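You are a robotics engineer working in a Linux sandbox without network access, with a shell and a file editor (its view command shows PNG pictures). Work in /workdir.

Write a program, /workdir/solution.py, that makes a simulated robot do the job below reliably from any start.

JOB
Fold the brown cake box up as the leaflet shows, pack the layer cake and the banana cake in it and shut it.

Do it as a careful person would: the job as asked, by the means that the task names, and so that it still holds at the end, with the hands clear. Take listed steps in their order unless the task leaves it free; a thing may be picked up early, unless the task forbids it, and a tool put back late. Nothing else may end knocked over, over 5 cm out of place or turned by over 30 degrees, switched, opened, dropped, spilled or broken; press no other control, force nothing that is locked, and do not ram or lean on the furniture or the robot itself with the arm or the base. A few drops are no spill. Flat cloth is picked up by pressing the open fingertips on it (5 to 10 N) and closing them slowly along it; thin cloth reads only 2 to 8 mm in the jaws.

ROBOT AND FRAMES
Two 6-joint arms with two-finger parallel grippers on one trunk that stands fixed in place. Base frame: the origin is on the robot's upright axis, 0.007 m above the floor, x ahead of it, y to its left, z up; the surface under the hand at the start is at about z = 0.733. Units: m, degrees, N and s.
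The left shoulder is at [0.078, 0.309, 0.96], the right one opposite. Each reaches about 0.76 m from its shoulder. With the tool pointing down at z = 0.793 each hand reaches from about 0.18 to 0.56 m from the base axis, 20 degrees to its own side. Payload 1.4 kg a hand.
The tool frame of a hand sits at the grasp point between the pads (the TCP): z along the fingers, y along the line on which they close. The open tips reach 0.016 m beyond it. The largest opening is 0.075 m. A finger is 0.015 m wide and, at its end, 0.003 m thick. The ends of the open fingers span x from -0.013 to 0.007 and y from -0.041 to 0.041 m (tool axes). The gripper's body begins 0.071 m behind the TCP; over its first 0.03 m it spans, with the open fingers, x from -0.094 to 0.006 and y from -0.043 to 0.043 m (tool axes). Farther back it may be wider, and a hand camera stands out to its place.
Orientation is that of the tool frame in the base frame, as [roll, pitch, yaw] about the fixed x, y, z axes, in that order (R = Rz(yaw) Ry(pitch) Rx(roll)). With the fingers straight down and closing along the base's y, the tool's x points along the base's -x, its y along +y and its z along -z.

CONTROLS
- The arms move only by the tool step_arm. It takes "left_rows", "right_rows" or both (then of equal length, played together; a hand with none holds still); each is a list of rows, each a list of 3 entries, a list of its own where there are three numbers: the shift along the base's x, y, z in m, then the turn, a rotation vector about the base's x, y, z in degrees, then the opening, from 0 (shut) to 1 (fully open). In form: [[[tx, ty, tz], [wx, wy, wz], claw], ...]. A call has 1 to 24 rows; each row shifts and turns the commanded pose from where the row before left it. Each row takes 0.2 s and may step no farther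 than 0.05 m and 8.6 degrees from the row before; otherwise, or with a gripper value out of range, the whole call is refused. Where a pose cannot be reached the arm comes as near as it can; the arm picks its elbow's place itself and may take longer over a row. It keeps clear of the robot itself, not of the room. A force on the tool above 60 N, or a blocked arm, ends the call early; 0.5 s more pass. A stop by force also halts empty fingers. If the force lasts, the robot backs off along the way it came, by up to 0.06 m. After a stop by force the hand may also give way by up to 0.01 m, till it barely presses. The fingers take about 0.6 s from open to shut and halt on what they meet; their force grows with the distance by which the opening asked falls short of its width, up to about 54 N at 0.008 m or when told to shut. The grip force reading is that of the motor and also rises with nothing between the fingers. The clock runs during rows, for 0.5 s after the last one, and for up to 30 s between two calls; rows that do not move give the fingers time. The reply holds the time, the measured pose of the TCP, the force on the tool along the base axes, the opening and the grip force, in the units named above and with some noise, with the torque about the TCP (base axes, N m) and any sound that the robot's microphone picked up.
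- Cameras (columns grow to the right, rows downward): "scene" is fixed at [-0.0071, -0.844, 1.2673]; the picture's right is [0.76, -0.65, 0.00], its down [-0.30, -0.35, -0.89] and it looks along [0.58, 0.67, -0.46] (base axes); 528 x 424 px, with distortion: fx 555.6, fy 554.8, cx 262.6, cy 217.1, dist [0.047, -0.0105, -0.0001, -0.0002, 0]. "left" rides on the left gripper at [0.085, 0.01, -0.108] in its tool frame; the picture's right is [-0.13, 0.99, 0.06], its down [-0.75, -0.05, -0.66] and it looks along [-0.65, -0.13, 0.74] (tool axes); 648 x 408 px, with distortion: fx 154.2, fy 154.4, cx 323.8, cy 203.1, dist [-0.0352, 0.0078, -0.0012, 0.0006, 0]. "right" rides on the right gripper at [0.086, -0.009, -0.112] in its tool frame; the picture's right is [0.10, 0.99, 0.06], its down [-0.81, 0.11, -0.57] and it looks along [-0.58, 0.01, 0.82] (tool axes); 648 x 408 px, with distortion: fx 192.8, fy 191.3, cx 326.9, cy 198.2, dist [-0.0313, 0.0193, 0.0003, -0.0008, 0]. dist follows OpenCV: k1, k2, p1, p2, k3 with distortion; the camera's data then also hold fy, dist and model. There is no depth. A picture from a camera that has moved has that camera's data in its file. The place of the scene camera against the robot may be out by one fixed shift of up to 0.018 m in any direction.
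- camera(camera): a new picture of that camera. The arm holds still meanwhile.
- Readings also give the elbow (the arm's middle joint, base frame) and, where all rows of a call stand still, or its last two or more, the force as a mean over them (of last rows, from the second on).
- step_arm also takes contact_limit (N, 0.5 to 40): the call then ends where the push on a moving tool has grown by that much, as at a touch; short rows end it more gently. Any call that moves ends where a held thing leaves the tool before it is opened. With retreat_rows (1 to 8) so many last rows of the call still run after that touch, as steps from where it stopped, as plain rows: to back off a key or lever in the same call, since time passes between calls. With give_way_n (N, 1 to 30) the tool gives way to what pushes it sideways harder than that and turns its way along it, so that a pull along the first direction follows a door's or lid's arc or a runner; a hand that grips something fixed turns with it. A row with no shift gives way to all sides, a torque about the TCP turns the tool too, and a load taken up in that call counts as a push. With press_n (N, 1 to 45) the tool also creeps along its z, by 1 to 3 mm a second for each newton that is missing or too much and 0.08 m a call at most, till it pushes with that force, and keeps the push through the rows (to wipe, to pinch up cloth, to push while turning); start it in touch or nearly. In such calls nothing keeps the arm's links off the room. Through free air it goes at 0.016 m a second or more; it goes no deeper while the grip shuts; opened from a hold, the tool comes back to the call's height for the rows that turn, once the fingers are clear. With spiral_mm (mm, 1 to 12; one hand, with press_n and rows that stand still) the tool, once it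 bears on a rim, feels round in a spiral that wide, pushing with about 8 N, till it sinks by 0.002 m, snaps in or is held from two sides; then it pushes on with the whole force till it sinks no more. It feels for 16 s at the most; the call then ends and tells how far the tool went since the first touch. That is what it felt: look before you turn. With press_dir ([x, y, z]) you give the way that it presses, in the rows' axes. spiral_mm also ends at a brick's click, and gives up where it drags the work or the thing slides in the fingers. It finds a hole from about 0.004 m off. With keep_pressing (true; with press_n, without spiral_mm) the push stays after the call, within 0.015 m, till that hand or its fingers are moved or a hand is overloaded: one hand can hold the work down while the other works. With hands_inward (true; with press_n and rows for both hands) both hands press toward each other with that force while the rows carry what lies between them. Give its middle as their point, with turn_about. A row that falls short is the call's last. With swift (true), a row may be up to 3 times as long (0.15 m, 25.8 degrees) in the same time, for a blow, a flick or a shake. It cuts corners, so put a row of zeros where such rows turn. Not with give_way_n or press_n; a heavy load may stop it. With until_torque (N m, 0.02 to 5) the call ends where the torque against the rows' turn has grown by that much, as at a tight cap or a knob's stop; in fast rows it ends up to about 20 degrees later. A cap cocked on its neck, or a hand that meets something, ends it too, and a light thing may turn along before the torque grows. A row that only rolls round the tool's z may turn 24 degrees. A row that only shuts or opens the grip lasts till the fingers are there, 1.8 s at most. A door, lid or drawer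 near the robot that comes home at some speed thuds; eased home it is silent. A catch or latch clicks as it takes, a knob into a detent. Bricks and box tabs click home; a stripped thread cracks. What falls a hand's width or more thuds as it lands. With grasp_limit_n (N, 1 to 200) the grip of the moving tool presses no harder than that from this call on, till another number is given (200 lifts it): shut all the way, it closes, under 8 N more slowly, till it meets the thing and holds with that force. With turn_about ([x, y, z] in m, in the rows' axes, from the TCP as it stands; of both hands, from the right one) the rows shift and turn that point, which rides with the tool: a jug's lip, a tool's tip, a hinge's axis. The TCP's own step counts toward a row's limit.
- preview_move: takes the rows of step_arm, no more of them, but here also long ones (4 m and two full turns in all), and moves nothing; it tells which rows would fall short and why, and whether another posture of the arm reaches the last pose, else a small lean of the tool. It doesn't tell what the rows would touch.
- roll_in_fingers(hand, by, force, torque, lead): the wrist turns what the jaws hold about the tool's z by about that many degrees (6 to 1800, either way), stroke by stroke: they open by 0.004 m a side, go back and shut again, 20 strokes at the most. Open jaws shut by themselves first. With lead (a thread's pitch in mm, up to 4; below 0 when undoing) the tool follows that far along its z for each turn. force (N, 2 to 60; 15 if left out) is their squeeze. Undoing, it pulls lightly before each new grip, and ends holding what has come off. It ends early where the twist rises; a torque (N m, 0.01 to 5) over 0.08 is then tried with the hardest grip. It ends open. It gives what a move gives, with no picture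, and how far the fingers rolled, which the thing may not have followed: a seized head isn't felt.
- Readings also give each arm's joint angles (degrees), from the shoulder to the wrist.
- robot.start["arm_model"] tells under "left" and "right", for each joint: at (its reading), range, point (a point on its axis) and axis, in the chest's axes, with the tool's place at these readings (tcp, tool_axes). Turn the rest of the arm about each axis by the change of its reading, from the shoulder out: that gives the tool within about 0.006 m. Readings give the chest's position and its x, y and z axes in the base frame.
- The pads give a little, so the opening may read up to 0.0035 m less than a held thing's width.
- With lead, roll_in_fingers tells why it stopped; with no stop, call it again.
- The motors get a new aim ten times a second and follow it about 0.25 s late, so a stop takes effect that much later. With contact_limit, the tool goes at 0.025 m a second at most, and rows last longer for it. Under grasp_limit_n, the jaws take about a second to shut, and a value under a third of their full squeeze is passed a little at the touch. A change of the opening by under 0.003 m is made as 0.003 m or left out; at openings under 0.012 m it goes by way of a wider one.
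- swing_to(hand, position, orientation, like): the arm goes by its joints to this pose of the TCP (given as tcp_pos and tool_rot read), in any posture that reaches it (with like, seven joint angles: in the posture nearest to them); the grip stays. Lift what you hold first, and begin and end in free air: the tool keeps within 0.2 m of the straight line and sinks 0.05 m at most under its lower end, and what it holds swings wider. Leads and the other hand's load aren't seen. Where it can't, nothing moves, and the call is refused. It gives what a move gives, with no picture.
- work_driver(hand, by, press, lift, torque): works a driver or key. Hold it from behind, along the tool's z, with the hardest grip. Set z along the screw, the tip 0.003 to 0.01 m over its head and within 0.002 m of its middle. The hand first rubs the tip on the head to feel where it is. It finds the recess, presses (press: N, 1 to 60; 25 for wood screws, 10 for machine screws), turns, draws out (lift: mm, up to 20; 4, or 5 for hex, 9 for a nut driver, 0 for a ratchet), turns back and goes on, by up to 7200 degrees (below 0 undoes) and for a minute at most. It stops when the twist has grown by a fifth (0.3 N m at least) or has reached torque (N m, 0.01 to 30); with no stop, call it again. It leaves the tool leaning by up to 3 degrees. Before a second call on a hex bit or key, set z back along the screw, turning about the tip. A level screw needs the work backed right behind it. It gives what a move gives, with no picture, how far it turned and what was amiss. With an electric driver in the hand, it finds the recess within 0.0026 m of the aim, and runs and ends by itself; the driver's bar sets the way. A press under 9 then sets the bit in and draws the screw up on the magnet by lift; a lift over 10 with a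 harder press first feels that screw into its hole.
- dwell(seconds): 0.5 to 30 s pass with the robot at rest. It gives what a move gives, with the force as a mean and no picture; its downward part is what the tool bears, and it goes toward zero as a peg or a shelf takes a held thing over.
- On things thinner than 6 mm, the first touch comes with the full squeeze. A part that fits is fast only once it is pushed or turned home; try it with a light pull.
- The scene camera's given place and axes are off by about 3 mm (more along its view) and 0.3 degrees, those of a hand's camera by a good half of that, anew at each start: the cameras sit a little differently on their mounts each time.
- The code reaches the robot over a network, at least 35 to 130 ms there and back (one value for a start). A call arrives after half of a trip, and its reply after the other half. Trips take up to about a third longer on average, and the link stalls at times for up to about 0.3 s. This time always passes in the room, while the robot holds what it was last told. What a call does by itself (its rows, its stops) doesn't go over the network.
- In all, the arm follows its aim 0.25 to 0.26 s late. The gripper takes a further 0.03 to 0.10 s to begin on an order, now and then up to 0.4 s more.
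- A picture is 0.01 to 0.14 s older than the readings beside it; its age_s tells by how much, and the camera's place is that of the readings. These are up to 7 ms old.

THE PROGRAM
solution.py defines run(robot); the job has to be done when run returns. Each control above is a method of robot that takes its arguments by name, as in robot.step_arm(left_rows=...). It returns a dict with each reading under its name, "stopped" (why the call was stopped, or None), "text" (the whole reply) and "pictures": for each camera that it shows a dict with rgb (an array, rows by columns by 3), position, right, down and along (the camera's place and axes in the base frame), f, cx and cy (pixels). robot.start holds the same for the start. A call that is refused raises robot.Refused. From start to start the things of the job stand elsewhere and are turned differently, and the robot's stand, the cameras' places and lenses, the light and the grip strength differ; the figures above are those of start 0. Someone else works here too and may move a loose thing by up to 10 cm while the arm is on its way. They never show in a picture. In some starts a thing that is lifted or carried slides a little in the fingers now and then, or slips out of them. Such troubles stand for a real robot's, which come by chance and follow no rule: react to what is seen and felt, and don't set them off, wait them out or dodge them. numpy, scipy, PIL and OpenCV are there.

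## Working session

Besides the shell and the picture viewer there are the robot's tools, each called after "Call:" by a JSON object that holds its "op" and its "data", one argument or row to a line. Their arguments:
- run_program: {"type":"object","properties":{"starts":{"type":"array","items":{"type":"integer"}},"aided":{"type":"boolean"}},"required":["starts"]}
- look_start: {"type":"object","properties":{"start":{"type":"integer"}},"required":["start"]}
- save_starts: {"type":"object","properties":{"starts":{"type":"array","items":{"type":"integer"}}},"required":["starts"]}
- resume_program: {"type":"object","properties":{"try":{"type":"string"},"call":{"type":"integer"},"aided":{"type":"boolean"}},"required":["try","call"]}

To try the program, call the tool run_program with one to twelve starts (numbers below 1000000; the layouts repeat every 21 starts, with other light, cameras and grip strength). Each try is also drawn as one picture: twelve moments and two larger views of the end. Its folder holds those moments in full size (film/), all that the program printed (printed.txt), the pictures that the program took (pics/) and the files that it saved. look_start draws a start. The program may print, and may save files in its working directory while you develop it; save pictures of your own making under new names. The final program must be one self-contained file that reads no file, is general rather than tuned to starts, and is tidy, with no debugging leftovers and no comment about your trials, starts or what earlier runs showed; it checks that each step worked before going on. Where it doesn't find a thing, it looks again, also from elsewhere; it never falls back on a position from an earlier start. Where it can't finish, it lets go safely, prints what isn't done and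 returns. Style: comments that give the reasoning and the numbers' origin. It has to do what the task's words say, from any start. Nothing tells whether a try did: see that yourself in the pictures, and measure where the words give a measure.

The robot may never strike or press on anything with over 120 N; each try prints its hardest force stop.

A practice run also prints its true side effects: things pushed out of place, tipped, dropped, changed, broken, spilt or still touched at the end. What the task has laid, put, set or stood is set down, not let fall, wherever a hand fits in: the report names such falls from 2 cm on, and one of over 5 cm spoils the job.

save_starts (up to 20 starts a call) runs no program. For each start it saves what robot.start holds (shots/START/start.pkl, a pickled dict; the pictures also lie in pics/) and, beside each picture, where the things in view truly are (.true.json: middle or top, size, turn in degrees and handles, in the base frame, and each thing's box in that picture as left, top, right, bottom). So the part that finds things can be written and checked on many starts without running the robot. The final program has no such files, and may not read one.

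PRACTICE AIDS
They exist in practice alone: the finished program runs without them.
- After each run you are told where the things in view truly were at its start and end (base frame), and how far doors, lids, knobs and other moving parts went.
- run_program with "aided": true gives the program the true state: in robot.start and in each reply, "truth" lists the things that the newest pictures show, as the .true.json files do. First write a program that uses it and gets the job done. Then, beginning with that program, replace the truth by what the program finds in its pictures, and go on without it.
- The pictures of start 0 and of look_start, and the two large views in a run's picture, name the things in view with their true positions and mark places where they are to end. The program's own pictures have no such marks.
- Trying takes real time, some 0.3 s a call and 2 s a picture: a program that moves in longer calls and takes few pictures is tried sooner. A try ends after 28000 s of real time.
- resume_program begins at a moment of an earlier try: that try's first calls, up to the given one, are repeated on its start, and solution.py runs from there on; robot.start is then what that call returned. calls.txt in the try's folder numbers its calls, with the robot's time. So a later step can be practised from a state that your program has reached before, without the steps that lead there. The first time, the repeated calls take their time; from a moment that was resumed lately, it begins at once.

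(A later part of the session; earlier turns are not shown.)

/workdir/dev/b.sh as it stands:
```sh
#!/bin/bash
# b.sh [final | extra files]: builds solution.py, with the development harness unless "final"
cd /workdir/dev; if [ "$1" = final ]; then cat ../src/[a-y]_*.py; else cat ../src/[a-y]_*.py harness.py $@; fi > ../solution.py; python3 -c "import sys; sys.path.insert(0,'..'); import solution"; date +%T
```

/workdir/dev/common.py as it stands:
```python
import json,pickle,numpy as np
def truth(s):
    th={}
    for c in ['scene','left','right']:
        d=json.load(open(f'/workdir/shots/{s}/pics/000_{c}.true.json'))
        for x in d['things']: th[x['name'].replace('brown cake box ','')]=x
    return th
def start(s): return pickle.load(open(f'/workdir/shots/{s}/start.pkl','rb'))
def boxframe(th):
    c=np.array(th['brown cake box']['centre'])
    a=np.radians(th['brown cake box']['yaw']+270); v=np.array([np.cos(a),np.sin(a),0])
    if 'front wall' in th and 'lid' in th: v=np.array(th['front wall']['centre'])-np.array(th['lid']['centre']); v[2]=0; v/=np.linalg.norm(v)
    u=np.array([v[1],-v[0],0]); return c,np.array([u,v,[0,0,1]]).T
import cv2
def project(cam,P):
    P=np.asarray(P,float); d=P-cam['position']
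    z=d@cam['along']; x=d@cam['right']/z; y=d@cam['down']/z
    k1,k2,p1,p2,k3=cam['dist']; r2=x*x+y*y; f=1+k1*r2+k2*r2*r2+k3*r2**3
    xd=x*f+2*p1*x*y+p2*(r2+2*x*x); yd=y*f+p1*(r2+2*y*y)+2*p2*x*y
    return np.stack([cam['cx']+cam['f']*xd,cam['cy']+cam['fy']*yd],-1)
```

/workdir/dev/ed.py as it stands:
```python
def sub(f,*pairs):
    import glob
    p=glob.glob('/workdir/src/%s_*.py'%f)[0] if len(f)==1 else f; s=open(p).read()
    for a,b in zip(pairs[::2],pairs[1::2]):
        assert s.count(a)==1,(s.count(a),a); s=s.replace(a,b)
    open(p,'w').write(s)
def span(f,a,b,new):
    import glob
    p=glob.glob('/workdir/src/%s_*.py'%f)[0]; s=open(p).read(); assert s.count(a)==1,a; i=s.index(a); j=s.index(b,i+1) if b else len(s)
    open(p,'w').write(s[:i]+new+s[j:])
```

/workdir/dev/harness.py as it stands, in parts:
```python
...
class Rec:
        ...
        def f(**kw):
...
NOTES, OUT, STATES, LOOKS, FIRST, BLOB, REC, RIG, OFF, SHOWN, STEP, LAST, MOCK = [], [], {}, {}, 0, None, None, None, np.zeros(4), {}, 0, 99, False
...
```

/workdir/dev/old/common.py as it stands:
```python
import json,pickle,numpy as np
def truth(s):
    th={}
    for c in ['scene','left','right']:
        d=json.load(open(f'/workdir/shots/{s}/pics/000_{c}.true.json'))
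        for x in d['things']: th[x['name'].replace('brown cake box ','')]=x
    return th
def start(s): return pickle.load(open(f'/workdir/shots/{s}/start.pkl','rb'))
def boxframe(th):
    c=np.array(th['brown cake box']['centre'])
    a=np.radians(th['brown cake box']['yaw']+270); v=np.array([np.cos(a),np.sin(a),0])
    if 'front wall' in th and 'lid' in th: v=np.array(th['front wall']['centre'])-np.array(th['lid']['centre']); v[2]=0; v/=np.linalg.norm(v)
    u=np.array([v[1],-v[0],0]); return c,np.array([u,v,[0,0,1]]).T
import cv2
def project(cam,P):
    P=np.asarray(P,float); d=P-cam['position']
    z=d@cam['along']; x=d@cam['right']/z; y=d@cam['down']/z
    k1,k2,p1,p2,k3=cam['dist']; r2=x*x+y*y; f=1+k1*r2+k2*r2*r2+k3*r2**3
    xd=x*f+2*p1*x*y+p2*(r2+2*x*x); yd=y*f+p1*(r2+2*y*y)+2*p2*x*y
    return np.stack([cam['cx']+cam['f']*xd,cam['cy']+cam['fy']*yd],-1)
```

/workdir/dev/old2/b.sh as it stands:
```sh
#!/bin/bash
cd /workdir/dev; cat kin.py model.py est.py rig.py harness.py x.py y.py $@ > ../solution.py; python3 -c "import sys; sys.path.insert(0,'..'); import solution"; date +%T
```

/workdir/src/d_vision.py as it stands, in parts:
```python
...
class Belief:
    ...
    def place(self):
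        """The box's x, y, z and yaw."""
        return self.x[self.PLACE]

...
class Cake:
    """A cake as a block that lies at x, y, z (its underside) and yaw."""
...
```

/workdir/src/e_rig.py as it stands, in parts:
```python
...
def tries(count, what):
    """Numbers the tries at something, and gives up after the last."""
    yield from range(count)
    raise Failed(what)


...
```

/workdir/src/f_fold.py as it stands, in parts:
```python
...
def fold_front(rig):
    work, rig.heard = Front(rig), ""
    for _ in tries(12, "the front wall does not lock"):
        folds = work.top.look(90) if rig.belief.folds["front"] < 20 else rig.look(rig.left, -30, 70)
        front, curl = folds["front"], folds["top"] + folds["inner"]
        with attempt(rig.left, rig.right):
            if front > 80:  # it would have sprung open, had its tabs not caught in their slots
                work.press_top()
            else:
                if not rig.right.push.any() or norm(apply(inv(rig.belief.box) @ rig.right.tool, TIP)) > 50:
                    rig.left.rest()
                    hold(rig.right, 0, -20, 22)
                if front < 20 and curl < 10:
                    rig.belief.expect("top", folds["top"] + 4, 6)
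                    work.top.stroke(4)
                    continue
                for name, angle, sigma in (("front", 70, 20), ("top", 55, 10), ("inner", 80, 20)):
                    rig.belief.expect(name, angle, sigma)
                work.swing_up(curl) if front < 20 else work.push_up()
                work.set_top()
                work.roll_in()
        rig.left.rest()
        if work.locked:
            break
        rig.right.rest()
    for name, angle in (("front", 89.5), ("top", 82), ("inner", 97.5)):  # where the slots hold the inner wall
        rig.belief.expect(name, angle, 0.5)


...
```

```bash
cd /workdir/dev; grep -oh "swing_up: [^s(L]*\(fs=[0-9]* \)\?[^s(L]*" ../runs/0[456]*/notes.txt | grep -o "TO=.*" | tr '\n' ';'; ./b.sh ckpt.py
```

```text
TO=57 IN=24 ;TO=59 IN=19 ;TO=58 IN=21 ;TO=61 IN=21 ;TO=62 IN=16 ;TO=56 IN=18 ;TO=53 IN=28 ;TO=66 IN=10 ;TO=64 IN=17 ;TO=57 IN=28 ;TO=54 IN=27 ;TO=52 IN=26 ;TO=48 IN=30 ;TO=48 IN=30 ;TO=49 IN=31 ;TO=41 IN=34 ;TO=56 IN=21 ;TO=56 IN=21 ;TO=37 IN=42 ;TO=56 IN=22 ;TO=59 IN=23 ;TO=40 IN=43 ;TO=40 IN=40 ;TO=37 IN=47 ;TO=55 IN=21 ;TO=39 IN=44 ;05:36:21
```

Call:
{"op": "resume_program", "data": {
  "try": "064_start17",
  "call": 542,
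  "aided": true
}}

```text
start 17: the program ran to its end; ended at 943 s after 58 calls; force stops 0; side effects: none; picture: runs/075_start17/film.png
truly, at the start (base frame, m): brown cake box middle [0.459, -0.213, 0.735], turned -160.0 degrees; layer cake middle [0.483, 0.11, 0.748], turned 89.0 degrees; brown cake box inside top [0.46, -0.215, 0.736], turned -160.0 degrees; banana cake middle [0.686, 0.274, 0.748], turned -34.0 degrees; brown cake box right front ear middle [0.311, -0.153, 0.735], turned to -0.0 degrees (shut 90.0, open 0.0); brown cake box wall top middle [0.412, -0.084, 0.735], turned to -0.0 degrees (shut 90.0, open 0.0); brown cake box front wall middle [0.422, -0.112, 0.735], turned to -0.0 degrees (shut 90.0, open 0.0); brown cake box right side middle [0.348, -0.254, 0.735], turned to 0.0 degrees (shut 90.0, open 0.0); brown cake box inner wall middle [0.402, -0.056, 0.735], turned to -0.0 degrees (shut 90.0, open 0.0); brown cake box right back ear middle [0.385, -0.355, 0.735], turned to 0.0 degrees (shut 90.0, open 0.0); brown cake box left front ear middle [0.533, -0.072, 0.735], turned to -0.0 degrees (shut 90.0, open 0.0); brown cake box back wall middle [0.496, -0.315, 0.735], turned to -0.0 degrees (shut 90.0, open 0.0); brown cake box left side middle [0.57, -0.173, 0.735], turned to 0.0 degrees (shut 90.0, open 0.0); brown cake box left back ear middle [0.607, -0.274, 0.735], turned to 0.0 degrees (shut 90.0, open 0.0); brown cake box right lid wing middle [0.431, -0.452, 0.735], turned to 0.0 degrees (shut 90.0, open 0.0)
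truly, at the end (base frame, m): brown cake box middle [0.418, -0.026, 0.735], turned 180.0 degrees; layer cake middle [0.6, 0.226, 0.748], turned 172.0 degrees; brown cake box inside top [0.418, -0.028, 0.737], turned 180.0 degrees; banana cake middle [0.623, 0.121, 0.748], turned -18.0 degrees; brown cake box lid flap middle [0.416, -0.336, 0.735], turned to 0.0 degrees (shut 90.0, open 0.0); brown cake box right lid wing middle [0.309, -0.24, 0.735], turned to 0.2 degrees (shut 90.0, open 0.0); brown cake box lid middle [0.416, -0.237, 0.735], turned to -0.0 degrees (shut 90.0, open 0.0); brown cake box right front ear middle [0.356, 0.053, 0.762], turned to 89.6 degrees (shut 90.0, open 0.0); brown cake box wall top middle [0.419, 0.053, 0.789], turned to 80.8 degrees (shut 90.0, open 0.0); brown cake box left lid wing middle [0.524, -0.241, 0.735], turned to 0.3 degrees (shut 90.0, open 0.0); brown cake box front wall middle [0.419, 0.056, 0.762], turned to 89.5 degrees (shut 90.0, open 0.0); brown cake box inner wall middle [0.418, 0.049, 0.763], turned to 98.3 degrees (shut 90.0, open 0.0); brown cake box left front ear middle [0.481, 0.052, 0.762], turned to 89.6 degrees (shut 90.0, open 0.0); brown cake box back wall middle [0.417, -0.134, 0.735], turned to 0.0 degrees (shut 90.0, open 0.0); brown cake box right back ear middle [0.355, -0.104, 0.762], turned to 90.3 degrees (shut 90.0, open 0.0); brown cake box left back ear middle [0.48, -0.105, 0.762], turned to 89.1 degrees (shut 90.0, open 0.0)
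truly, parts that move: brown cake box right front ear turns from 90 (shut) to 0 (open) degrees: -0 at the start, -0 to 92.8 on the way, 89.6 at the end; brown cake box wall top turns from 90 (shut) to 0 (open) degrees: -0 at the start, -0 to 96.4 on the way, 80.8 at the end; brown cake box front wall turns from 90 (shut) to 0 (open) degrees: -0 at the start, -0 to 90.5 on the way, 89.5 at the end; brown cake box right side turns from 90 (shut) to 0 (open) degrees: 0 at the start, 0 to 90.2 on the way, 88.8 at the end; brown cake box inner wall turns from 90 (shut) to 0 (open) degrees: -0 at the start, -0 to 109.5 on the way, 98.3 at the end; brown cake box right back ear turns from 90 (shut) to 0 (open) degrees: 0 at the start, 0 to 90.3 on the way, 90.3 at the end; brown cake box left front ear turns from 90 (shut) to 0 (open) degrees: -0 at the start, -0 to 91.9 on the way, 89.6 at the end; brown cake box back wall turns from 90 (shut) to 0 (open) degrees: -0 at the start, -0 to -0 on the way, 0 at the end
The box is folded, packed and shut.
```

Call:
{"op": "resume_program", "data": {
  "try": "062_start12",
  "call": 399,
  "aided": true
}}

```text
start 12: the program ran to its end; ended at 730 s after 56 calls; force stops 0; side effects: none; picture: runs/076_start12/film.png
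truly, at the start (base frame, m): brown cake box middle [0.505, -0.137, 0.739], turned 176.0 degrees; layer cake middle [0.547, 0.326, 0.753], turned -21.0 degrees; brown cake box inside top [0.505, -0.139, 0.74], turned 176.0 degrees; banana cake middle [0.537, 0.208, 0.753], turned -7.0 degrees; brown cake box lid flap middle [0.483, -0.446, 0.739], turned to 0.0 degrees (shut 90.0, open 0.0); brown cake box right lid wing middle [0.383, -0.344, 0.739], turned to 0.0 degrees (shut 90.0, open 0.0); brown cake box lid middle [0.49, -0.348, 0.739], turned to 0.0 degrees (shut 90.0, open 0.0); brown cake box right back ear middle [0.38, -0.237, 0.739], turned to 0.0 degrees (shut 90.0, open 0.0); brown cake box left lid wing middle [0.597, -0.359, 0.739], turned to 0.0 degrees (shut 90.0, open 0.0); brown cake box back wall middle [0.497, -0.245, 0.739], turned to -0.0 degrees (shut 90.0, open 0.0); brown cake box left back ear middle [0.615, -0.253, 0.739], turned to 0.0 degrees (shut 90.0, open 0.0); brown cake box right side middle [0.387, -0.129, 0.739], turned to 0.0 degrees (shut 90.0, open 0.0)
truly, at the end (base frame, m): brown cake box middle [0.413, -0.02, 0.739], turned -179.0 degrees; layer cake middle [0.6, 0.309, 0.753], turned 2.0 degrees; brown cake box inside top [0.413, -0.022, 0.741], turned -179.0 degrees; banana cake middle [0.601, 0.128, 0.753], turned -17.0 degrees; brown cake box lid flap middle [0.419, -0.329, 0.739], turned to 0.0 degrees (shut 90.0, open 0.0); brown cake box right lid wing middle [0.31, -0.237, 0.739], turned to 0.3 degrees (shut 90.0, open 0.0); brown cake box lid middle [0.417, -0.231, 0.739], turned to -0.0 degrees (shut 90.0, open 0.0); brown cake box wall top middle [0.412, 0.059, 0.793], turned to 82.2 degrees (shut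 90.0, open 0.0); brown cake box right front ear middle [0.349, 0.057, 0.766], turned to 89.6 degrees (shut 90.0, open 0.0); brown cake box left lid wing middle [0.525, -0.232, 0.739], turned to 0.2 degrees (shut 90.0, open 0.0); brown cake box front wall middle [0.412, 0.062, 0.766], turned to 89.5 degrees (shut 90.0, open 0.0); brown cake box inner wall middle [0.412, 0.055, 0.767], turned to 97.0 degrees (shut 90.0, open 0.0); brown cake box back wall middle [0.415, -0.128, 0.739], turned to 0.0 degrees (shut 90.0, open 0.0); brown cake box right back ear middle [0.352, -0.099, 0.766], turned to 90.4 degrees (shut 90.0, open 0.0); brown cake box left front ear middle [0.473, 0.06, 0.765], turned to 89.6 degrees (shut 90.0, open 0.0); brown cake box left back ear middle [0.476, -0.097, 0.765], turned to 90.3 degrees (shut 90.0, open 0.0)
truly, parts that move: brown cake box lid flap turns from 90 (shut) to 0 (open) degrees: 0 at the start, 0 to 0 on the way, 0 at the end; brown cake box right lid wing turns from 90 (shut) to 0 (open) degrees: 0 at the start, 0 to 0.3 on the way, 0.3 at the end; brown cake box lid turns from 90 (shut) to 0 (open) degrees: 0 at the start, 0 to 0 on the way, -0 at the end; brown cake box right back ear turns from 90 (shut) to 0 (open) degrees: 0 at the start, 0 to 90.4 on the way, 90.4 at the end; brown cake box left lid wing turns from 90 (shut) to 0 (open) degrees: 0 at the start, 0 to 0.2 on the way, 0.2 at the end; brown cake box back wall turns from 90 (shut) to 0 (open) degrees: -0 at the start, -0 to -0 on the way, 0 at the end; brown cake box left back ear turns from 90 (shut) to 0 (open) degrees: 0 at the start, 0 to 90.3 on the way, 90.3 at the end; brown cake box right side turns from 90 (shut) to 0 (open) degrees: 0 at the start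, 0 to 90.5 on the way, 88.8 at the end
The box is folded, packed and shut.
```

```bash
cd /workdir/dev; cat ../runs/07[56]*/notes.txt | cut -c1-900;  ./py tr.py 075 left 564 600 front top inner | cut -c1-120 | awk 'NR<9 || NR>16'; ./py tr.py 076 left 421 450 front top inner | cut -c1-120| awk 'NR<9 || NR>14'
```

```text
[596] <546 94,98 -2,1,0 TO~17> swing_up: fs=86 nfe=92 ffe=91 FR=90 TO=37 IN=45 (ns=90 fs=90 TO=96 IN=39) set_top: FR=83 TO=78 {592 heard: click, click} roll_in: FR=90 IN=98  #4 done
[600] END  cpu 1
[451] <403 99,100 2,1,0 TO~10> swing_up: nfe=97 ffe=103 FR=91 TO=54 IN=22 (ns=90 nfe=90 ffe=90 TO=99 IN=24) set_top: FR=87 TO=81 IN=15 {445 heard: click, click} roll_in: FR=90 IN=97  #4 done
[455] END  cpu 1
564 2 g75 w75 0N -6,123,38 -5,61,79 F 5,-4,-3 | 90.5 14.7 37.6  
565 2 g75 w75 0N -5,118,29 -5,54,68 F 4,-7,-4 | 90.5 29.2 45.2  
566 1 g75 w75 0N 0,106,27 -1,43,68 F -2,-2,-4 | 90.5 37.3 45.2  
567 4 g58 w58 4N -8,84,33 -8,40,71 F 4,-7,-2 | 90.5 33.6 41.8  
568 5 g46 w46 3N -9,83,35 -9,58,73 F 6,-8,-5 | 90.5 28.7 35.3  
569 3 g36 w37 6N -1,83,36 -1,67,69 F -1,-10,-8 | 90.5 30.3 36.2  
570 10 g36 w38 10N 1,80,22 0,63,55 F -4,-2,-23 | 89.8 88.5 35.6  
571 2 g44 w43 10N -2,79,12 -3,54,47 F -2,0,-21 | 88.6 95.6 38.4  
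580 1 g33 w33 1N -13,88,4 -13,54,3 F 5,-5,-7 | 88.7 95.7 57.1  
581 1 g33 w33 1N -10,85,4 -10,52,3 F 3,-3,-6 | 88.7 95.7 57.0  
582 3 g23 w27 28N -14,89,4 -14,62,3 F 5,-5,0 | 89.9 93.6 66.1  
583 1 g23 w25 22N -1,83,4 -1,57,4 F -4,3,2 | 88.9 92.8 68.6  
584 1 g0 w21 50N -18,91,2 -18,70,2 F 6,-5,2 | 89.7 80.4 85.6  
585 8 g0 w10 47N -11,88,5 -11,79,4 F 2,-5,-4 | 90.1 69.2 109.5  
586 dw w8 41N -11,85,4 -11,77,4 F 2,-2,-2 | 89.9 71.9 108.3  
587 1 g23 w24 0N -5,86,5 -5,63,6 F -2,1,-1 | 89.7 73.6 105.4  
588 1 g23 w24 0N -7,89,17 -7,65,17 F 0,0,1 | 89.7 74.3 104.6  
589 1 g0 w9 13N -5,83,21 -5,74,21 F 0,0,-1 | 90.0 76.6 103.7  
590 8 g0 w9 12N -13,89,19 -13,80,19 F 4,-5,-1 | 89.7 77.8 102.5  
591 dw w9 12N -10,87,20 -10,77,19 F 2,-3,-2 | 89.7 77.8 102.5  
592 12 g0 w10 14N -1,76,6 -1,67,6 F -3,2,-21 | 89.6 81.2 99.2  
593 12 g14 w15 0N -9,86,21 -9,72,21 F 2,-2,-1 | 89.5 80.8 98.3  
594 1 g75 w75 0N -6,114,22 -6,39,22 F 1,0,1 | 89.5 80.8 98.3  
595 2 g75 w75 0N -11,122,76 -11,47,74 F 7,-4,0 | 89.5 80.8 98.3  
596 10 g75 w75 0N -70,391,155 -107,326,155 F -6,2,-2 | 89.5 80.8 98.3  
597 1 g75 w75 0N -69,393,154 -106,328,154 F -2,1,0 | 89.5 80.8 98.3  
598 st w75 0N -71,393,154 -108,328,154 F 0,0,1 | 89.5 80.8 98.3  
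599 st w75 0N -70,394,154 -108,329,154 F 0,-1,1 | 89.5 80.8 98.3  
421 4 g58 w59 4N -7,83,33 -7,39,73 F 2,-6,0 | 90.7 47.2 18.8  
422 5 g46 w47 2N -2,81,38 -3,56,77 F -1,-5,-6 | 90.8 37.7 14.8  
423 3 g36 w36 4N -3,81,37 -3,65,70 F 1,-6,-8 | 90.8 39.9 14.9  
424 10 g36 w38 12N -3,79,25 -3,62,59 F 0,-1,-25 | 90.4 97.5 20.6  
425 2 g44 w42 10N -1,79,18 -2,56,53 F 1,-3,-23 | 90.5 99.2 24.5  
426 dw w42 9N -1,79,17 -2,56,53 F 1,-2,-23 | 90.5 99.3 24.5  
427 12 g44 w45 1N 1,85,16 1,60,54 F -5,0,1 | 86.6 81.3 15.1  
428 12 g38 w39 0N -13,89,34 -12,52,49 F 6,-3,-3 | 90.5 85.3 16.6  
435 1 g33 w34 1N -7,82,5 -7,49,5 F 0,1,-8 | 90.2 97.7 54.4  
436 3 g23 w25 26N -8,84,2 -8,59,2 F -1,-2,2 | 89.2 92.2 69.0  
437 1 g23 w24 9N -4,83,3 -4,59,3 F -2,1,0 | 88.8 88.8 74.4  
438 1 g0 w9 27N -14,84,2 -14,76,2 F 4,-1,1 | 89.9 70.8 109.3  
439 8 g0 w8 55N -6,81,3 -6,73,3 F -2,0,-2 | 90.0 73.9 106.4 d2,1,0,1 
440 dw w8 55N -12,85,3 -12,77,3 F 2,-3,-3 | 90.0 73.9 106.4 d2,1,0,1 
441 1 g23 w23 0N -8,89,5 -8,66,5 F 2,-2,0 | 89.6 76.3 102.7 d2,1,0,1 
442 1 g23 w23 0N -9,89,15 -9,66,15 F 0,0,1 | 89.6 76.9 102.1 d2,1,0,1 
443 1 g23 w23 0N -7,88,18 -7,64,18 F 1,1,1 | 89.6 77.3 101.8 d2,1,0,1 
444 1 g0 w9 13N -3,82,23 -4,73,23 F -2,0,-1 | 90.0 79.5 100.9 d2,1,0,1 
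445 8 g0 w9 13N -13,86,22 -13,76,22 F 5,-3,-5 | 89.7 80.3 100.1 d2,1,0,1 
446 dw w9 12N -8,84,22 -8,75,22 F 1,-2,-3 | 89.7 80.3 100.1 d2,1,0,1 
447 12 g0 w9 13N -5,81,10 -6,72,10 F 1,0,-22 | 89.7 82.3 98.1 d2,1,0,1 
448 12 g14 w14 0N -5,82,16 -6,68,16 F -2,1,1 | 89.5 82.1 97.0 d2,1,0,1 
449 1 g75 w75 0N -8,112,17 -8,37,17 F 0,1,0 | 89.5 82.1 97.0 d2,1,0,1 
```

```bash
cd /workdir/dev; python3 - <<'E'
import sys; sys.path.insert(0,'/workdir/dev')
from ed import *
sub('f','tries(12, "the front wall does not lock")','tries(9, "the front wall does not lock")')
E
./b.sh; cat mocks.sh; time timeout 550 ./mocks.sh 2>&1 | cut -c1-200 | tail -30
```

```text
05:45:10
#!/bin/bash
cd /workdir/dev; seq 0 20 | xargs -P2 -I{} sh -c './py mock.py {} | grep -v "is folded" | sed "s/ cpu.*//" | tr "\n" " "; echo -n "| "'; echo
[39] EXC TypeError("<lambda>() missing 1 required positional argument: 'l'") <genexpr>:1460 < survey:1460 < make_room:1580 < run:1813 1 40 18 0 | [39] EXC TypeError("<lambda>() missing 1 required posi
real	0m10.953s
user	0m19.739s
sys	0m0.844s
```

```bash
cd /workdir/dev; cat mock.py; cat ../src/d_vision.py
```

```text
"""Kinematics-only stand-in for the robot and its vision, to catch unreachable poses and typos before a real try."""
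import sys,os; sys.path.insert(0,'/workdir'); sys.path.insert(0,'/workdir/dev')
from common import *
import solution as S
n=int(sys.argv[1]); th=truth(n)
class Mock:
    class Refused(Exception): pass
    def __init__(s):
        s.start=start(n); s.T={h:S.read_pose(h,s.start) for h in S.SIDE}; s.r=dict(s.start,text='time_s',heard='click',stopped=None,pictures={}); s.lim=200
    def step_arm(s,**kw):
        r=dict(s.r); s.lim=kw.get('grasp_limit_n',s.lim)
        for h in S.SIDE:
            for t,w,g in kw.get(h+'_rows',[]):
                assert np.linalg.norm(t)<=.05 and np.linalg.norm(w)<=8.6
                s.T[h]=S.pose(S.rot(w,np.linalg.norm(w))@s.T[h][:3,:3],s.T[h][:3,3]+1000*np.array(t)); r[h+'_grip_width']=max(g*0.075,.044 if s.lim<6 else .002); r[h+'_grip_force']=8
            q=S.solve(h,s.T[h])-getattr(S.RIG,h).lead; k=-S.SIDE[h]; M=S.chain(h,q-getattr(S.RIG,h).give(q,getattr(S.RIG,h).push))[0]
            r[h+'_joint angles']=[k*q[0],q[1],0,q[2],q[3],90+k*q[4],k*q[5]]; r[h+'_tcp_pos']=M[:3,3]/1000
            r[h+'_tool_rot']=S.Rotation.from_matrix(M[:3,:3]).as_euler('xyz',degrees=True)
        s.r=r; return r
    def dwell(s,**kw): return s.r
    def camera(s,camera): return {'pictures':{},'text':'','stopped':None}
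c,R=boxframe(th)
def blank(v): b=S.Belief(); b.place[:]=*c*1000,S.bearing(*R[:2,0]); return b
S.find_blank=blank; S.Rig.view=lambda s,n:s.robot.camera(camera=n)
def fitted(b,v,r=0):
    b=S.Belief(b.x,b.cov); f=b.x[54:]; f[f==88]=95; f[[6,10]]=np.minimum(f[[6,10]],87)
    for i in range(54,68): b.doubt(i,.1)
    return b,[1]*len(v)
S.Belief.fitted=fitted
S.find_cake=lambda b,v,k,l:S.RIG.cakes.get(k) or S.Cake(k,*np.array(th[k]['centre'][:2])*1000,b.place[2]-1.5,th[k]['yaw'],th[k]['size'][0]/.00124)
S.fit_cake=lambda b,v,c,*a:(S.RIG.cakes[c.name],1)
S.bare_table=lambda *a:S.GRID[...,1]<330
S.Belief.camera=lambda b,v:S.RIG.left.tool@S.shift(85,0,-108)
S.after_track=lambda *a:0
S.MOCK=True; os.chdir('/tmp'); S.run(Mock()); import re
t=' '.join(S.NOTES); print(n,len(S.REC.log),sum(x[0]=='camera' for x in S.REC.log),t.count('carry_cake:'),*dict.fromkeys(re.findall(r'LIMIT\(.*?\)|UPSET\(.*?\)|cpu \d+',t)),*re.findall(r'<\d+ (\w+ )q100 (\d+,-?\d+)',t) if len(sys.argv)>2 else '')


# ---------------------------------------------------------------- seeing the box

# Colours are log(red/green) and log(blue/green), counted from the grey table's, which takes out light and colour cast.
BROWN = np.array([0.14, -0.20])
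# How far across the model's outline each round of a fit looks (px). An uncalibrated hand is off by up to 25 px.
NARROW, WIDE = (8, 6, 4, 3, 3), (25, 25, 16, 10, 6, 4, 3, 3)
# A picture's own slack in degrees a joint: small for the camera that the work goes by, larger for those that only help.
STEADY, LOOSE = 0.15, 0.4
TABLE_Z = 737.0  # about the task's figure; the fit finds the true height
FITS = 0.62  # the share of the outline that a fit must find; a wrong fit can match about half


def sample(image, px):
    px = px.astype(np.float32)
    return cv2.remap(image, px[..., 0], px[..., 1], cv2.INTER_LINEAR, borderMode=cv2.BORDER_REPLICATE)


def grow(mask, pixels):
    return cv2.dilate(mask, np.ones((2 * pixels + 1,) * 2, np.uint8))


def likeness(hue, colour):
    """0 to 1: whether a hue lies in the colour's direction from grey, and at least half as far. Shade deepens it."""
    along = hue @ colour / (colour @ colour)
    across = hue @ (colour[1], -colour[0]) / (colour @ colour)
    return (np.clip(0.5 + (along - 0.55) / 0.3, 0, 1) / (1 + (across / (0.2 + 0.3 * np.abs(along))) ** 6)).astype(np.float32)


class View:
    """One picture, with its lens and the robot's readings at that moment."""

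    def __init__(self, name, picture, reply):
        self.name, self.lens, self.reply = name, picture, reply
        self.q = {hand: read_joints(hand, reply) for hand in SIDE}
        U, _, V = np.linalg.svd(np.column_stack([picture["right"], picture["down"], picture["along"]]))
        self.read = pose(U @ V, 1000 * np.array(picture["position"]))
        self.rgb = cv2.GaussianBlur(np.asarray(picture["rgb"], np.float32), (0, 0), 0.7)
        self.shape = self.rgb.shape[:2]
        self.hue = np.log((self.rgb[..., [0, 2]] + 8) / (self.rgb[..., [1]] + 8))
        self.slack = np.zeros(6)
        self.clear = self.card = self.votes = None

    def project(self, P):
        """Pixels of points in the camera's frame."""
        lens = self.lens
        z = np.maximum(P[..., 2], 2.0)
        x, y = P[..., 0] / z, P[..., 1] / z
        k1, k2, p1, p2, k3 = lens.get("dist", np.zeros(5))
        # The lens's polynomial holds only as far out as the picture's corners.
        r2 = np.minimum(x * x + y * y, 1.2 * (lens["cx"] ** 2 + lens["cy"] ** 2) / lens["f"] ** 2)
        g = 1 + r2 * (k1 + r2 * (k2 + r2 * k3)) + 2 * np.clip(p1 * y + p2 * x, -0.01, 0.01)
        return np.stack([lens["cx"] + lens["f"] * (x * g + p2 * r2), lens["cy"] + lens.get("fy", lens["f"]) * (y * g + p1 * r2)], -1)

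    def shows(self, P):
        """Which points in the camera's frame are in the picture and not behind the robot."""
        return (norm(P[..., :2]) < 2.3 * (P[..., 2] - 10)) & (sample(self.clear, np.atleast_3d(self.project(P).T).T) > 0.99).reshape(P.shape[:-1])

    def paint(self, outlines, scale=1.0, convex=False):
        """The mask that these outlines, in the camera's frame, cover."""
        mask = np.zeros([int(n * scale) for n in self.shape], np.uint8)
        px = np.int32(16 * ((self.project(np.vstack(outlines)) + 0.5) * scale - 0.5))
        for part in np.split(px, np.cumsum([len(outline) for outline in outlines])[:-1]):
            if len(part) > 2:
                cv2.fillPoly(mask, [cv2.convexHull(part) if convex else part], 1, shift=4)
        return mask

    def balance(self, region, percent=60):
        """Counts hues from the table's, taken as the least brown part of a region."""
        clipped = self.rgb[..., 0] > 248
        hue = self.hue[(region > 0) & (self.clear > 0) & ~clipped]
        if len(hue) > 50:
            warmth = hue[:, 0] - hue[:, 1]
            self.hue = self.hue - np.median(hue[warmth <= np.percentile(warmth, percent)], 0)
        # Where red is overexposed, blue alone has to tell brown from grey.
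        self.hue[clipped, 0] = np.maximum(self.hue[clipped, 0], self.hue[clipped, 1] * BROWN[0] / BROWN[1])

    def beyond_table(self, camera):
        """The pixels that look at the room behind the table. The lens's distortion does not matter here."""
        rows, columns = np.indices(self.shape)
        rays = np.dstack([columns - self.lens["cx"], rows - self.lens["cy"], 0 * rows + self.lens["f"]]) @ camera[:3, :3].T
        hits = camera[:3, 3] + rays * (TABLE_Z - camera[2, 3]) / np.minimum(rays[..., 2:], -1e-3)
        return (np.abs(hits[..., :2] - (400, -180)) > (380, 580)).any(-1)

    def mark_card(self, region, camera):
        """Marks the card, learning its shade in this picture from the brown pixels of a region."""
        hue = self.hue[(region > 0) & (self.clear > 0)]
        hue = hue[likeness(hue, 0.7 * BROWN) > 0.5]
        shade = np.median(hue, 0) if len(hue) > 200 else BROWN
        self.card = likeness(self.hue, shade * min(1, 0.27 / norm(shade)))
        # Light from the card makes deep shadows brown. They cannot be told from its underside, so both are left out.
        light = self.rgb.sum(-1)
        gloom = np.uint8((self.card > 0.5) & (light < 0.4 * np.average(light, weights=self.card * region + 1e-9)))
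        self.clear *= 1 - grow(cv2.morphologyEx(gloom, cv2.MORPH_OPEN, np.ones((2, 2))), 1)
        votes = np.minimum(2 * self.card - 1, ~self.beyond_table(camera))  # the room has brown things of its own
        self.votes = cv2.resize(votes * self.clear, (self.shape[1] // 2, self.shape[0] // 2), interpolation=cv2.INTER_AREA)


class Belief:
    """A Kalman filter over the errors of the arms and cameras, the box's place and the angles of its creases.

    Each arm has six joint offsets, a move of its foot, a move of its camera and four sags that go with the posture.
    Each picture may besides be off by a little slack of its own, for what that model leaves out.
    """
    ARM = {"left": slice(0, 22), "right": slice(22, 44)}
    SCENE, PLACE, FOLDS = slice(44, 50), slice(50, 54), slice(54, 54 + len(CREASES))
    # The task's figures: joints of 2 to 6 degrees in all, camera mounts of 2 to 3 mm, a scene shift of up to 18 mm.
    SIGMA = np.array(2 * ([2, 2, 2, 2.5, 2.5, 2.5] + [5, 5, 5, 1, 1, 1] + [2, 2, 3.5, 0.2, 0.2, 0.2] + [0.5, 0.5, 0.7, 0.4])
                     + [10, 10, 10, 0.3, 0.3, 0.3] + [20, 20, 12, 3] + [0.01] * len(CREASES))

    def __init__(self, x=0 * SIGMA, cov=np.diag(SIGMA ** 2)):
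        self.x, self.cov = x.copy(), cov.copy()

    @property
    def place(self):
        """The box's x, y, z and yaw."""
        return self.x[self.PLACE]

    @property
    def box(self):
        return lying(*self.place)

    @property
    def folds(self):
        return dict(zip(CREASES, self.x[self.FOLDS]))

    def doubt(self, i, sigma):
        self.cov[i], self.cov[:, i] = 0, 0
        self.cov[i, i] = sigma ** 2

    def expect(self, crease, angle, sigma):
        """Tells the filter what a crease should now measure; an angle of None leaves it as it was."""
        i = self.FOLDS.start + CREASES.index(crease)
        self.x[i] = self.x[i] if angle is None else angle
        self.doubt(i, sigma)

    def jostled(self, sigma):
        """This belief, given that the box may have slid by about so much."""
        belief = Belief(self.x, self.cov)
        for i, s in ((0, sigma), (1, sigma), (3, sigma / 3)):
            belief.doubt(self.PLACE.start + i, s)
        return belief

    def freeze(self):
        """Ends the calibration, so that no later misfit can spoil it."""
        for i in (*range(self.PLACE.start), self.PLACE.start + 2):
            self.doubt(i, 1e-3)

    def correction(self, hand, q, x=None, slack=0.0):
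        """The move from where the hand is read to where it is."""
        e = (self.x if x is None else x)[self.ARM[hand]]
        lean = sind([q[1], q[1] + q[2], q[1] + q[2] + q[3], q[4]])
        at = shift(*foot(hand))
        bent = chain(hand, q + e[:6] + np.r_[0, e[18:] * lean, 0] + slack)[0]
        return at @ twist(e[6:12]) @ inv(at) @ bent @ inv(chain(hand, q)[0])

    def camera(self, view, x=None, slack=None):
        x = self.x if x is None else x
        slack = view.slack if slack is None else slack
        if view.name == "scene":
            return view.read @ twist(x[self.SCENE] + slack * [8, 8, 8, 0.3, 0.3, 0.3])
        return self.correction(view.name, view.q[view.name], x, slack) @ view.read @ twist(x[self.ARM[view.name]][12:18])

    def camera_slopes(self, view):
        """How points in the camera's frame shift and turn with each state and with the picture's slack."""
        n = len(self.x)
        part = self.ARM.get(view.name, self.SCENE)
        C, slopes = self.camera(view), np.zeros((6, n + 6))
        for i in [*range(part.start, part.stop), *range(n, n + 6)]:
            y = np.r_[self.x, view.slack]
            y[i] += 0.01
            D = inv(self.camera(view, y[:n], y[n:])) @ C
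            slopes[:, i] = np.r_[D[:3, 3], D[2, 1], D[0, 2], D[1, 0]] / 0.01
        return slopes

    def frames(self, x):
        B = lying(*x[self.PLACE])
        return {name: B @ F for name, F in panel_frames(dict(zip(CREASES, x[self.FOLDS]))).items()}

    @staticmethod
    def silhouette(view, T, frames, scale=1.0, faces=(0,)):
        return view.paint([apply(T @ frames[name], RIMS[name] + z * EZ) for name in PANELS for z in faces], scale)

    def mask_robot(self, view):
        T, lumps = inv(self.camera(view)), []
        for hand in SIDE:
            to_camera = T @ self.correction(hand, view.q[hand])
            shapes = hand_shapes(1000 * view.reply[hand + "_grip_width"]) + [CAMERA_LUMP] * (hand != view.name)
            lumps += [apply(to_camera @ read_pose(hand, view.reply), shape) for shape in shapes]
            if hand != view.name:
                lumps += [apply(to_camera, shape) for shape in arm_shapes(hand, view.q[hand])]
        hidden = view.paint([lump[lump[:, 2] > 25] for lump in lumps], convex=True)
        hidden[[0, -1]], hidden[:, [0, -1]] = 1, 1
        view.clear = np.float32(1 - grow(hidden, 3))

    def prepare(self, view):
        view.slack = np.zeros(6)
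        self.mask_robot(view)
        box = self.silhouette(view, inv(self.camera(view)), self.frames(self.x))
        view.balance(grow(box, 40) - grow(box, 8))
        view.mark_card(box, self.camera(view))
        return view

    def search(self, views):
        """A rough fit: moves whatever is doubtful about the box until its silhouette covers the most card."""
        cameras = [inv(self.camera(view)) for view in views]
        sigma = np.sqrt(np.diag(self.cov))

        def score(x):
            frames = self.frames(x)
            votes = sum((view.votes * self.silhouette(view, T, frames, 0.5)).sum() for view, T in zip(views, cameras))
            return votes - 8 * (((x - self.x) / sigma) ** 2).sum()

        x, steps = self.x.copy(), np.where(sigma > 2.5, sigma, 0)
        steps[:self.PLACE.start], steps[self.PLACE.start + 2] = 0, 0
        unknown = self.FOLDS.start + np.flatnonzero(sigma[self.FOLDS] >= 15)
        steps[unknown] = 12
        for _ in range(1 + unknown.any()):  # two angles can look alike, so all are tried, and again with the box in place
            angles = [x[unknown], *itertools.product(*[range(0, 121, 6 * len(unknown)) for _ in unknown])]
            guesses = np.tile(x, (len(angles), 1))
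            guesses[:, unknown] = angles
            x = climb(score, max(guesses, key=score), steps, 0.8)
        return x

    def outline(self, view, T, frames):
        """The model's edge points that border on the background: panel, place, pixel and outward normal of each."""
        eye, parts = inv(T)[:3, 3], []
        for k, (name, F) in enumerate(frames.items()):
            P, out = apply(F, MARKS[name][0]), MARKS[name][1] @ F[:3, :3].T
            # A cut edge is bright enough to count as card only where it faces up; else the visible face's end shows.
            lit = (((eye - P) * out).sum(1) > 0) & (out[:, 2] > 0.3)
            face = np.sign((eye - P) @ F[:3, 2]) * np.where(lit, -1, 1)
            parts.append((np.full(len(P), k), P + np.outer(face * CARD / 2, F[:3, 2]), out, np.cross(F[:3, 2], out)))
        panel, P, out, along = (np.concatenate(part) for part in zip(*parts))
        px = view.project(apply(T, P))
        normal = unit(view.project(apply(T, P + along)) - px) @ [[0, -1], [1, 0]]
        spread = (normal * (view.project(apply(T, P + out)) - px)).sum(1)
        normal *= np.sign(spread)[:, None]
        beyond = px[:, None] + np.array([2.2, 3.5, 6])[:, None] * normal[:, None]
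        covered = sample(self.silhouette(view, T, frames, faces=(-CARD / 2, CARD / 2)), beyond).any(1)
        end_on = np.abs((unit(eye - P) * along).sum(1)) > 0.93
        keep = view.shows(apply(T, P)) & ~covered & ~end_on & (np.abs(spread) > 0.08)
        return panel[keep], P[keep], px[keep], normal[keep]

    def edges(self, view, slopes, x, reach):
        """Looks across the model's outline for the card's edge. Gives the misses (px), their slopes and the number sought."""
        C, frames = self.camera(view, x), self.frames(x)
        panel, P, px, normal = self.outline(view, inv(C), frames)
        if len(P) == 0:
            return np.zeros(0), np.zeros((0, len(x) + 6)), 0
        offsets = np.arange(-reach - 3, reach + 3.1, 0.5)
        lines = px[:, None] + offsets[:, None] * normal[:, None]
        card, colour = sample(view.card, lines), sample(view.rgb, lines)
        step = card[:, 1:-11] * (1 - card[:, 11:-1]) * sample(view.clear, lines)[:, 6:-6]
        contrast = norm(colour[:, 5:-7] - colour[:, 7:-5])
        i = np.arange(len(P))
        j = np.clip((step * contrast ** (0.3 if reach > 6 else 1)).argmax(1), 1, step.shape[1] - 2)
        a, b, c = contrast[i, j - 1], contrast[i, j], contrast[i, j + 1]
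        miss = offsets[6 + j] + 0.5 * np.clip(0.5 * (a - c) / np.minimum(a - 2 * b + c, -1e-3), -1, 1)

        seen = apply(inv(C), P)
        G = np.stack([((view.project(seen + 0.01 * e) - px) * normal).sum(1) / 0.01 for e in np.eye(3)], 1)
        J = np.hstack([G, np.cross(seen, G)]) @ slopes
        G = G @ C[:3, :3].T
        J[:, self.PLACE] = np.c_[G, np.radians(np.cross(P - x[self.PLACE][:3], G)[:, 2])]
        for k, name in enumerate(frames):
            while name != "base":
                parent, at, axis, _ = PANELS[name]
                lever = np.cross(frames[name][:3, :3] @ axis, P[panel == k] - apply(frames[name], at))
                J[panel == k, self.FOLDS.start + CREASES.index(name)] = np.radians((lever * G[panel == k]).sum(1))
                name = parent
        found = step[i, j] > 0.3
        # Against a brown floor or under tinted light, hue fails. That is no fault of the fit if some edge is there.
        sharp = (np.abs(offsets[6 + contrast.argmax(1)]) < 2) & (contrast.max(1) > 15)
        return miss[found], J[found], len(P) - np.maximum(0.8 * sharp, 0.5 * (card.min(1) > 0.3))[~found].sum()

    def fitted(self, views, reaches=NARROW):
        """The belief that these pictures lead to, and for each the share of the outline that was found in place."""
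        n, x = len(self.x), self.search([self.prepare(view) for view in views])
        slopes = [self.camera_slopes(view) for view in views]
        prior = np.diag(np.r_[np.zeros(n), np.repeat([STEADY] + [LOOSE] * (len(views) - 1), 6) ** -2.0])
        prior[:n, :n] = np.linalg.inv(self.cov)
        y = np.r_[x - self.x, np.zeros(6 * len(views))]
        for reach in reaches:
            misses, rows, sought = zip(*[self.edges(view, slope, x, reach) for view, slope in zip(views, slopes)])
            J = np.vstack([np.c_[row[:, :n], np.kron(own, row[:, n:])] for row, own in zip(rows, np.eye(len(views)))])
            r = np.concatenate(misses) + J @ y
            for turn in range(6):  # wrong edges are weighed down step by step
                weight = (1 + ((r - J @ y) / max(0.8, reach / (1.5 + turn))) ** 2) ** -2 / max(1.0, reach / 4) ** 2
                information = J.T @ (J * weight[:, None]) + prior
                y = np.linalg.solve(information, J.T @ (weight * r))
            x = self.x + y[:n]
            for view, slack in zip(views, y[n:].reshape(-1, 6)):
                view.slack = slack
        hits = np.split(np.abs(r - J @ y) < 1.8, np.cumsum([len(miss) for miss in misses])[:-1])
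        return Belief(x, np.linalg.inv(information)[:n, :n]), [hit.sum() / max(count, 50) for hit, count in zip(hits, sought)]


# The part of the table that the arms can reach, as a grid for views from above.
CELL = 5
GRID = np.mgrid[100:850:CELL, -750:650:CELL, 0:1][..., 0].transpose(1, 2, 0).astype(float)
TABLE_MIDDLE = finer(corners((380, 680), (-550, 330), [TABLE_Z])[[0, 1, 3, 2]])


def from_above(belief, view, image, z):
    """An image of the view laid onto the grid at height z, and where the view sees the grid."""
    P = apply(inv(belief.camera(view)), GRID + z * EZ)
    return sample(image, view.project(P)), view.shows(P)


def slide(votes, outlines, ring, allowed):
    """Slides and turns a flat shape over a map of votes. Gives the four best places, 60 or more apart, as (x, y, yaw)."""
    half, matches = int(max(norm(outline).max() for outline in outlines) / CELL) + ring + 1, []
    yaws = range(-180, 180, 4)
    for yaw in yaws:
        stencil = np.zeros((2 * half + 1,) * 2, np.uint8)
        for outline in outlines:
            cv2.fillPoly(stencil, [np.int32(16 * ((outline @ rot(EZ, yaw).T)[:, 1::-1] / CELL + half))], 1, shift=4)
        kernel = np.float32(2.0 * stencil - grow(stencil, ring)) / stencil.sum()
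        matches.append(cv2.filter2D(np.float32(votes), -1, kernel, borderType=cv2.BORDER_CONSTANT))
    for _ in range(4):
        turn, i, j = np.unravel_index(np.where(allowed, matches, -np.inf).argmax(), np.shape(matches))
        allowed = allowed & (norm(GRID - GRID[i, j]) > 60)
        yield *GRID[i, j, :2], yaws[turn]


def find_blank(views):
    """A rough first belief, from pictures of the flat blank; None if no two cameras agree on it."""
    votes, belief = 0, Belief()
    for view in views:
        belief.mask_robot(view)
        region = view.paint([apply(inv(belief.camera(view)), TABLE_MIDDLE)])
        view.balance(region, 35)
        view.mark_card(region, belief.camera(view))
        card, seen = from_above(belief, view, view.card, TABLE_Z)
        votes = votes + (2 * card - 1) * seen * (2 if view.name == "scene" else 1)
    best, most = None, 1.4
    for x, y, yaw in slide(votes, list(RIMS.values()), 5, (np.abs(GRID[..., :2] - (480, -50)) < (170, 420)).all(-1)):
        belief, total = Belief(), 0
        belief.place[:] = x, y, TABLE_Z, yaw
        for view in views:
            fit, (share,) = belief.fitted([view], WIDE)
            if share > FITS:
                belief, total = fit, total + share
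        if total > most:
            best, most = Belief(belief.x), total
    return best


# ---------------------------------------------------------------- seeing the cakes

CAKES = ("layer cake", "banana cake")
CAKE_SIZE = np.array([124, 46, 31.5])  # of both, as measured on pictures; the fit allows for some percent more or less


class Cake:
    """A cake as a block that lies at x, y, z (its underside) and yaw."""

    def __init__(self, name, x, y, z, yaw, percent=100):
        self.name, self.numbers = name, np.array([x, y, z, yaw, percent], float)
        self.frame, self.size = lying(x, y, z, yaw), CAKE_SIZE * percent / 100

    def rim(self, level=1, margin=0):
        """Its outline in the base frame, at the underside (0) or the top (1)."""
        x, y = self.size[:2] / 2 + margin
        return apply(self.frame, finer(corners((-x, x), (-y, y), [level * self.size[2]])[[0, 1, 3, 2]]))

    def patch(self, view, T, margin=0, boxed=False):
        """The pixels by which it is known: its top, and the banana cake's brown sides too unless they are seen against card."""
        levels = (0.9, 1) if boxed or self.name == "layer cake" else (0.1, 1)
        return view.paint([apply(T, np.vstack([self.rim(level, margin) for level in levels]))], convex=True)


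def crust(view):
    """How much redder than card each pixel is."""
    return cv2.GaussianBlur(np.float32(view.hue @ (1, -BROWN[0] / BROWN[1])), (0, 0), 1)


def mottled_patch(view):
    """The banana cake against card: its crust is redder and its slices are yellower. In deep shadow, hue is mere noise."""
    light, usable = view.rgb.sum(-1), view.clear * (1 - grow(np.uint8(view.hue[..., 0] < -0.12), 2))
    unlike = np.abs(crust(view) - np.median(np.r_[crust(view)[usable > 0], 0]))
    unlike *= np.minimum(1, light / np.average(light, weights=usable + 1e-9)) * usable
    mask = cv2.morphologyEx(np.uint8(unlike > max(0.045, 0.3 * unlike.max())), cv2.MORPH_OPEN, np.ones((2, 2)))
    blobs = cv2.findContours(cv2.morphologyEx(mask, cv2.MORPH_CLOSE, np.ones((5, 5))), cv2.RETR_EXTERNAL, cv2.CHAIN_APPROX_SIMPLE)[0]
    parts = [blob for blob in blobs if cv2.contourArea(blob) >= 0.15 * max(map(cv2.contourArea, blobs))]
    return cv2.fillPoly(0 * mask, [cv2.convexHull(np.vstack(parts))], 1) if parts else mask


def cake_votes(name, view, boxed=False):
    """1 where a pixel has the cake's colour, -1 where it has the ground's. The line is drawn at a quarter of its depth of hue."""
    if boxed and name == "banana cake":
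        return np.float32((2.0 * mottled_patch(view) - 1) * view.clear)
    red, blue = view.hue[..., 0], view.hue[..., 1]
    fade = np.interp(view.rgb[..., 1], (130, 230), (1, 0.3))  # the share of its hue that a glossy top keeps in glare
    green, brown = np.minimum(-red - 0.08 * fade, -red - blue - 0.2 * fade), np.minimum(red - blue - 0.06 - 0.14 * fade, red)
    return np.float32(np.clip((green if name == "layer cake" else brown) / (0.04 * fade), -1, 1) * view.clear)


def fit_cake(belief, views, cake, steps=(10, 10, 0, 8, 3), boxed=False):
    """The cake moved to where the pictures show it, and how well it stands out there (up to 1)."""
    cameras, votes, clear = [inv(belief.camera(view)) for view in views], [], []
    for view, T in zip(views, cameras):
        belief.mask_robot(view)
        mouth = view.paint([apply(T @ belief.box, 0.92 * RIMS["base"] + WALL * EZ)])
        view.clear *= mouth if boxed else 1 - grow(belief.silhouette(view, T, belief.frames(belief.x)), 2)
        view.balance(mouth if boxed else cake.patch(view, T, 50) - cake.patch(view, T, 15), 100)
        clear.append(view.clear * (view.rgb[..., 1] < 240))  # full glare is white on cake and table alike
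        votes.append(cake_votes(cake.name, view, boxed) * clear[-1])

    def total(images, numbers, margin=0):
        patches = [Cake(cake.name, *numbers).patch(view, T, margin, boxed) for view, T in zip(views, cameras)]
        return sum(image[patch > 0].sum() for image, patch in zip(images, patches))

    found = climb(lambda numbers: total(votes, numbers) * (1 - ((numbers[4] - 100) / 30) ** 2), cake.numbers, steps, 0.4)
    inside = total(votes, found) / max(total(clear, found), 150)
    around = (total(votes, found, 12) - total(votes, found)) / max(total(clear, found, 12) - total(clear, found), 100)
    cake = Cake(cake.name, *found)
    if cake.name == "banana cake" and inside > 0:  # with its slices it is mottled, unlike a drawn box or a brown floor
        tones = np.concatenate([crust(view)[cake.patch(view, T, 0, boxed) * view.clear > 0] for view, T in zip(views, cameras)])
        inside = min(inside, np.ptp(np.percentile(tones, (20, 90))) / 0.11)
    return cake, min(inside, -around)


def find_cake(belief, views, name):
    """The likeliest place of a cake on the table, and how sure that is: up to 0.8, if the pictures show all of it."""
    table, votes, voters = belief.place[2] - CARD / 2, 0, 1
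    for view in views:
        T = inv(belief.camera(view))
        belief.mask_robot(view)
        view.clear *= 1 - grow(belief.silhouette(view, T, belief.frames(belief.x)), 2)
        view.balance(view.paint([apply(T, TABLE_MIDDLE)]), 100)
        vote, seen = from_above(belief, view, cake_votes(name, view), table + CAKE_SIZE[2])
        votes, voters = votes + vote * seen, voters + seen
    places = slide(votes / voters, [Cake(name, 0, 0, 0, 0).rim()], 3, (np.abs(GRID[..., :2] - (530, 100)) < (230, 500)).all(-1))
    cake, quality = max((fit_cake(belief, views, Cake(name, x, y, table, yaw)) for x, y, yaw in places), key=lambda fit: fit[1])
    shown = np.any([view.shows(apply(inv(belief.camera(view)), cake.rim())) for view in views], 0)
    return cake, min(quality, shown.mean() - 0.2)
```

```bash
cd /workdir/dev; python3 - <<'E'
s=open('mock.py').read()
s=s.replace("S.find_cake=lambda b,v,k,l:S.RIG.cakes.get(k) or S.Cake(k,*np.array(th[k]['centre'][:2])*1000,b.place[2]-1.5,th[k]['yaw'],th[k]['size'][0]/.00124)",
"S.find_cake=lambda b,v,k:(S.RIG.cakes.get(k) or S.Cake(k,*np.array(th[k]['centre'][:2])*1000,b.place[2]-1.5,th[k]['yaw'],th[k]['size'][0]/.00124),1)")
s=s.replace("r[h+'_grip_width']=max(g*0.075,.044 if s.lim<6 else .002); r[h+'_grip_force']=8",
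"cake=any(f.name=='carry_cake' for f in S.traceback.extract_stack()); r[h+'_grip_width']=max(g*0.075,.044 if cake else .002); r[h+'_grip_force']=8*(r[h+'_grip_width']>g*.075)")
open('mock.py','w').write(s)
E
time timeout 550 ./mocks.sh 2>&1 | cut -c1-2500 | tail -30
```

```text
1 1071 138 4 | 0 1060 138 4 | 2 1103 138 4 | 3 926 138 4 | 4 986 138 4 | 5 951 138 4 | 6 929 135 3 | 7 1032 138 4 | 8 878 135 3 | 9 1071 138 4 | 10 1048 138 4 | 11 933 135 3 | 12 976 138 4 | 13 1011 138 4 | 14 937 138 4 | 15 1092 138 4 | 16 951 138 4 | 17 924 138 4 | 18 1058 138 4 | 19 988 138 4 | 20 1092 138 4 | 
real	1m32.920s
user	2m58.163s
sys	0m1.185s
```

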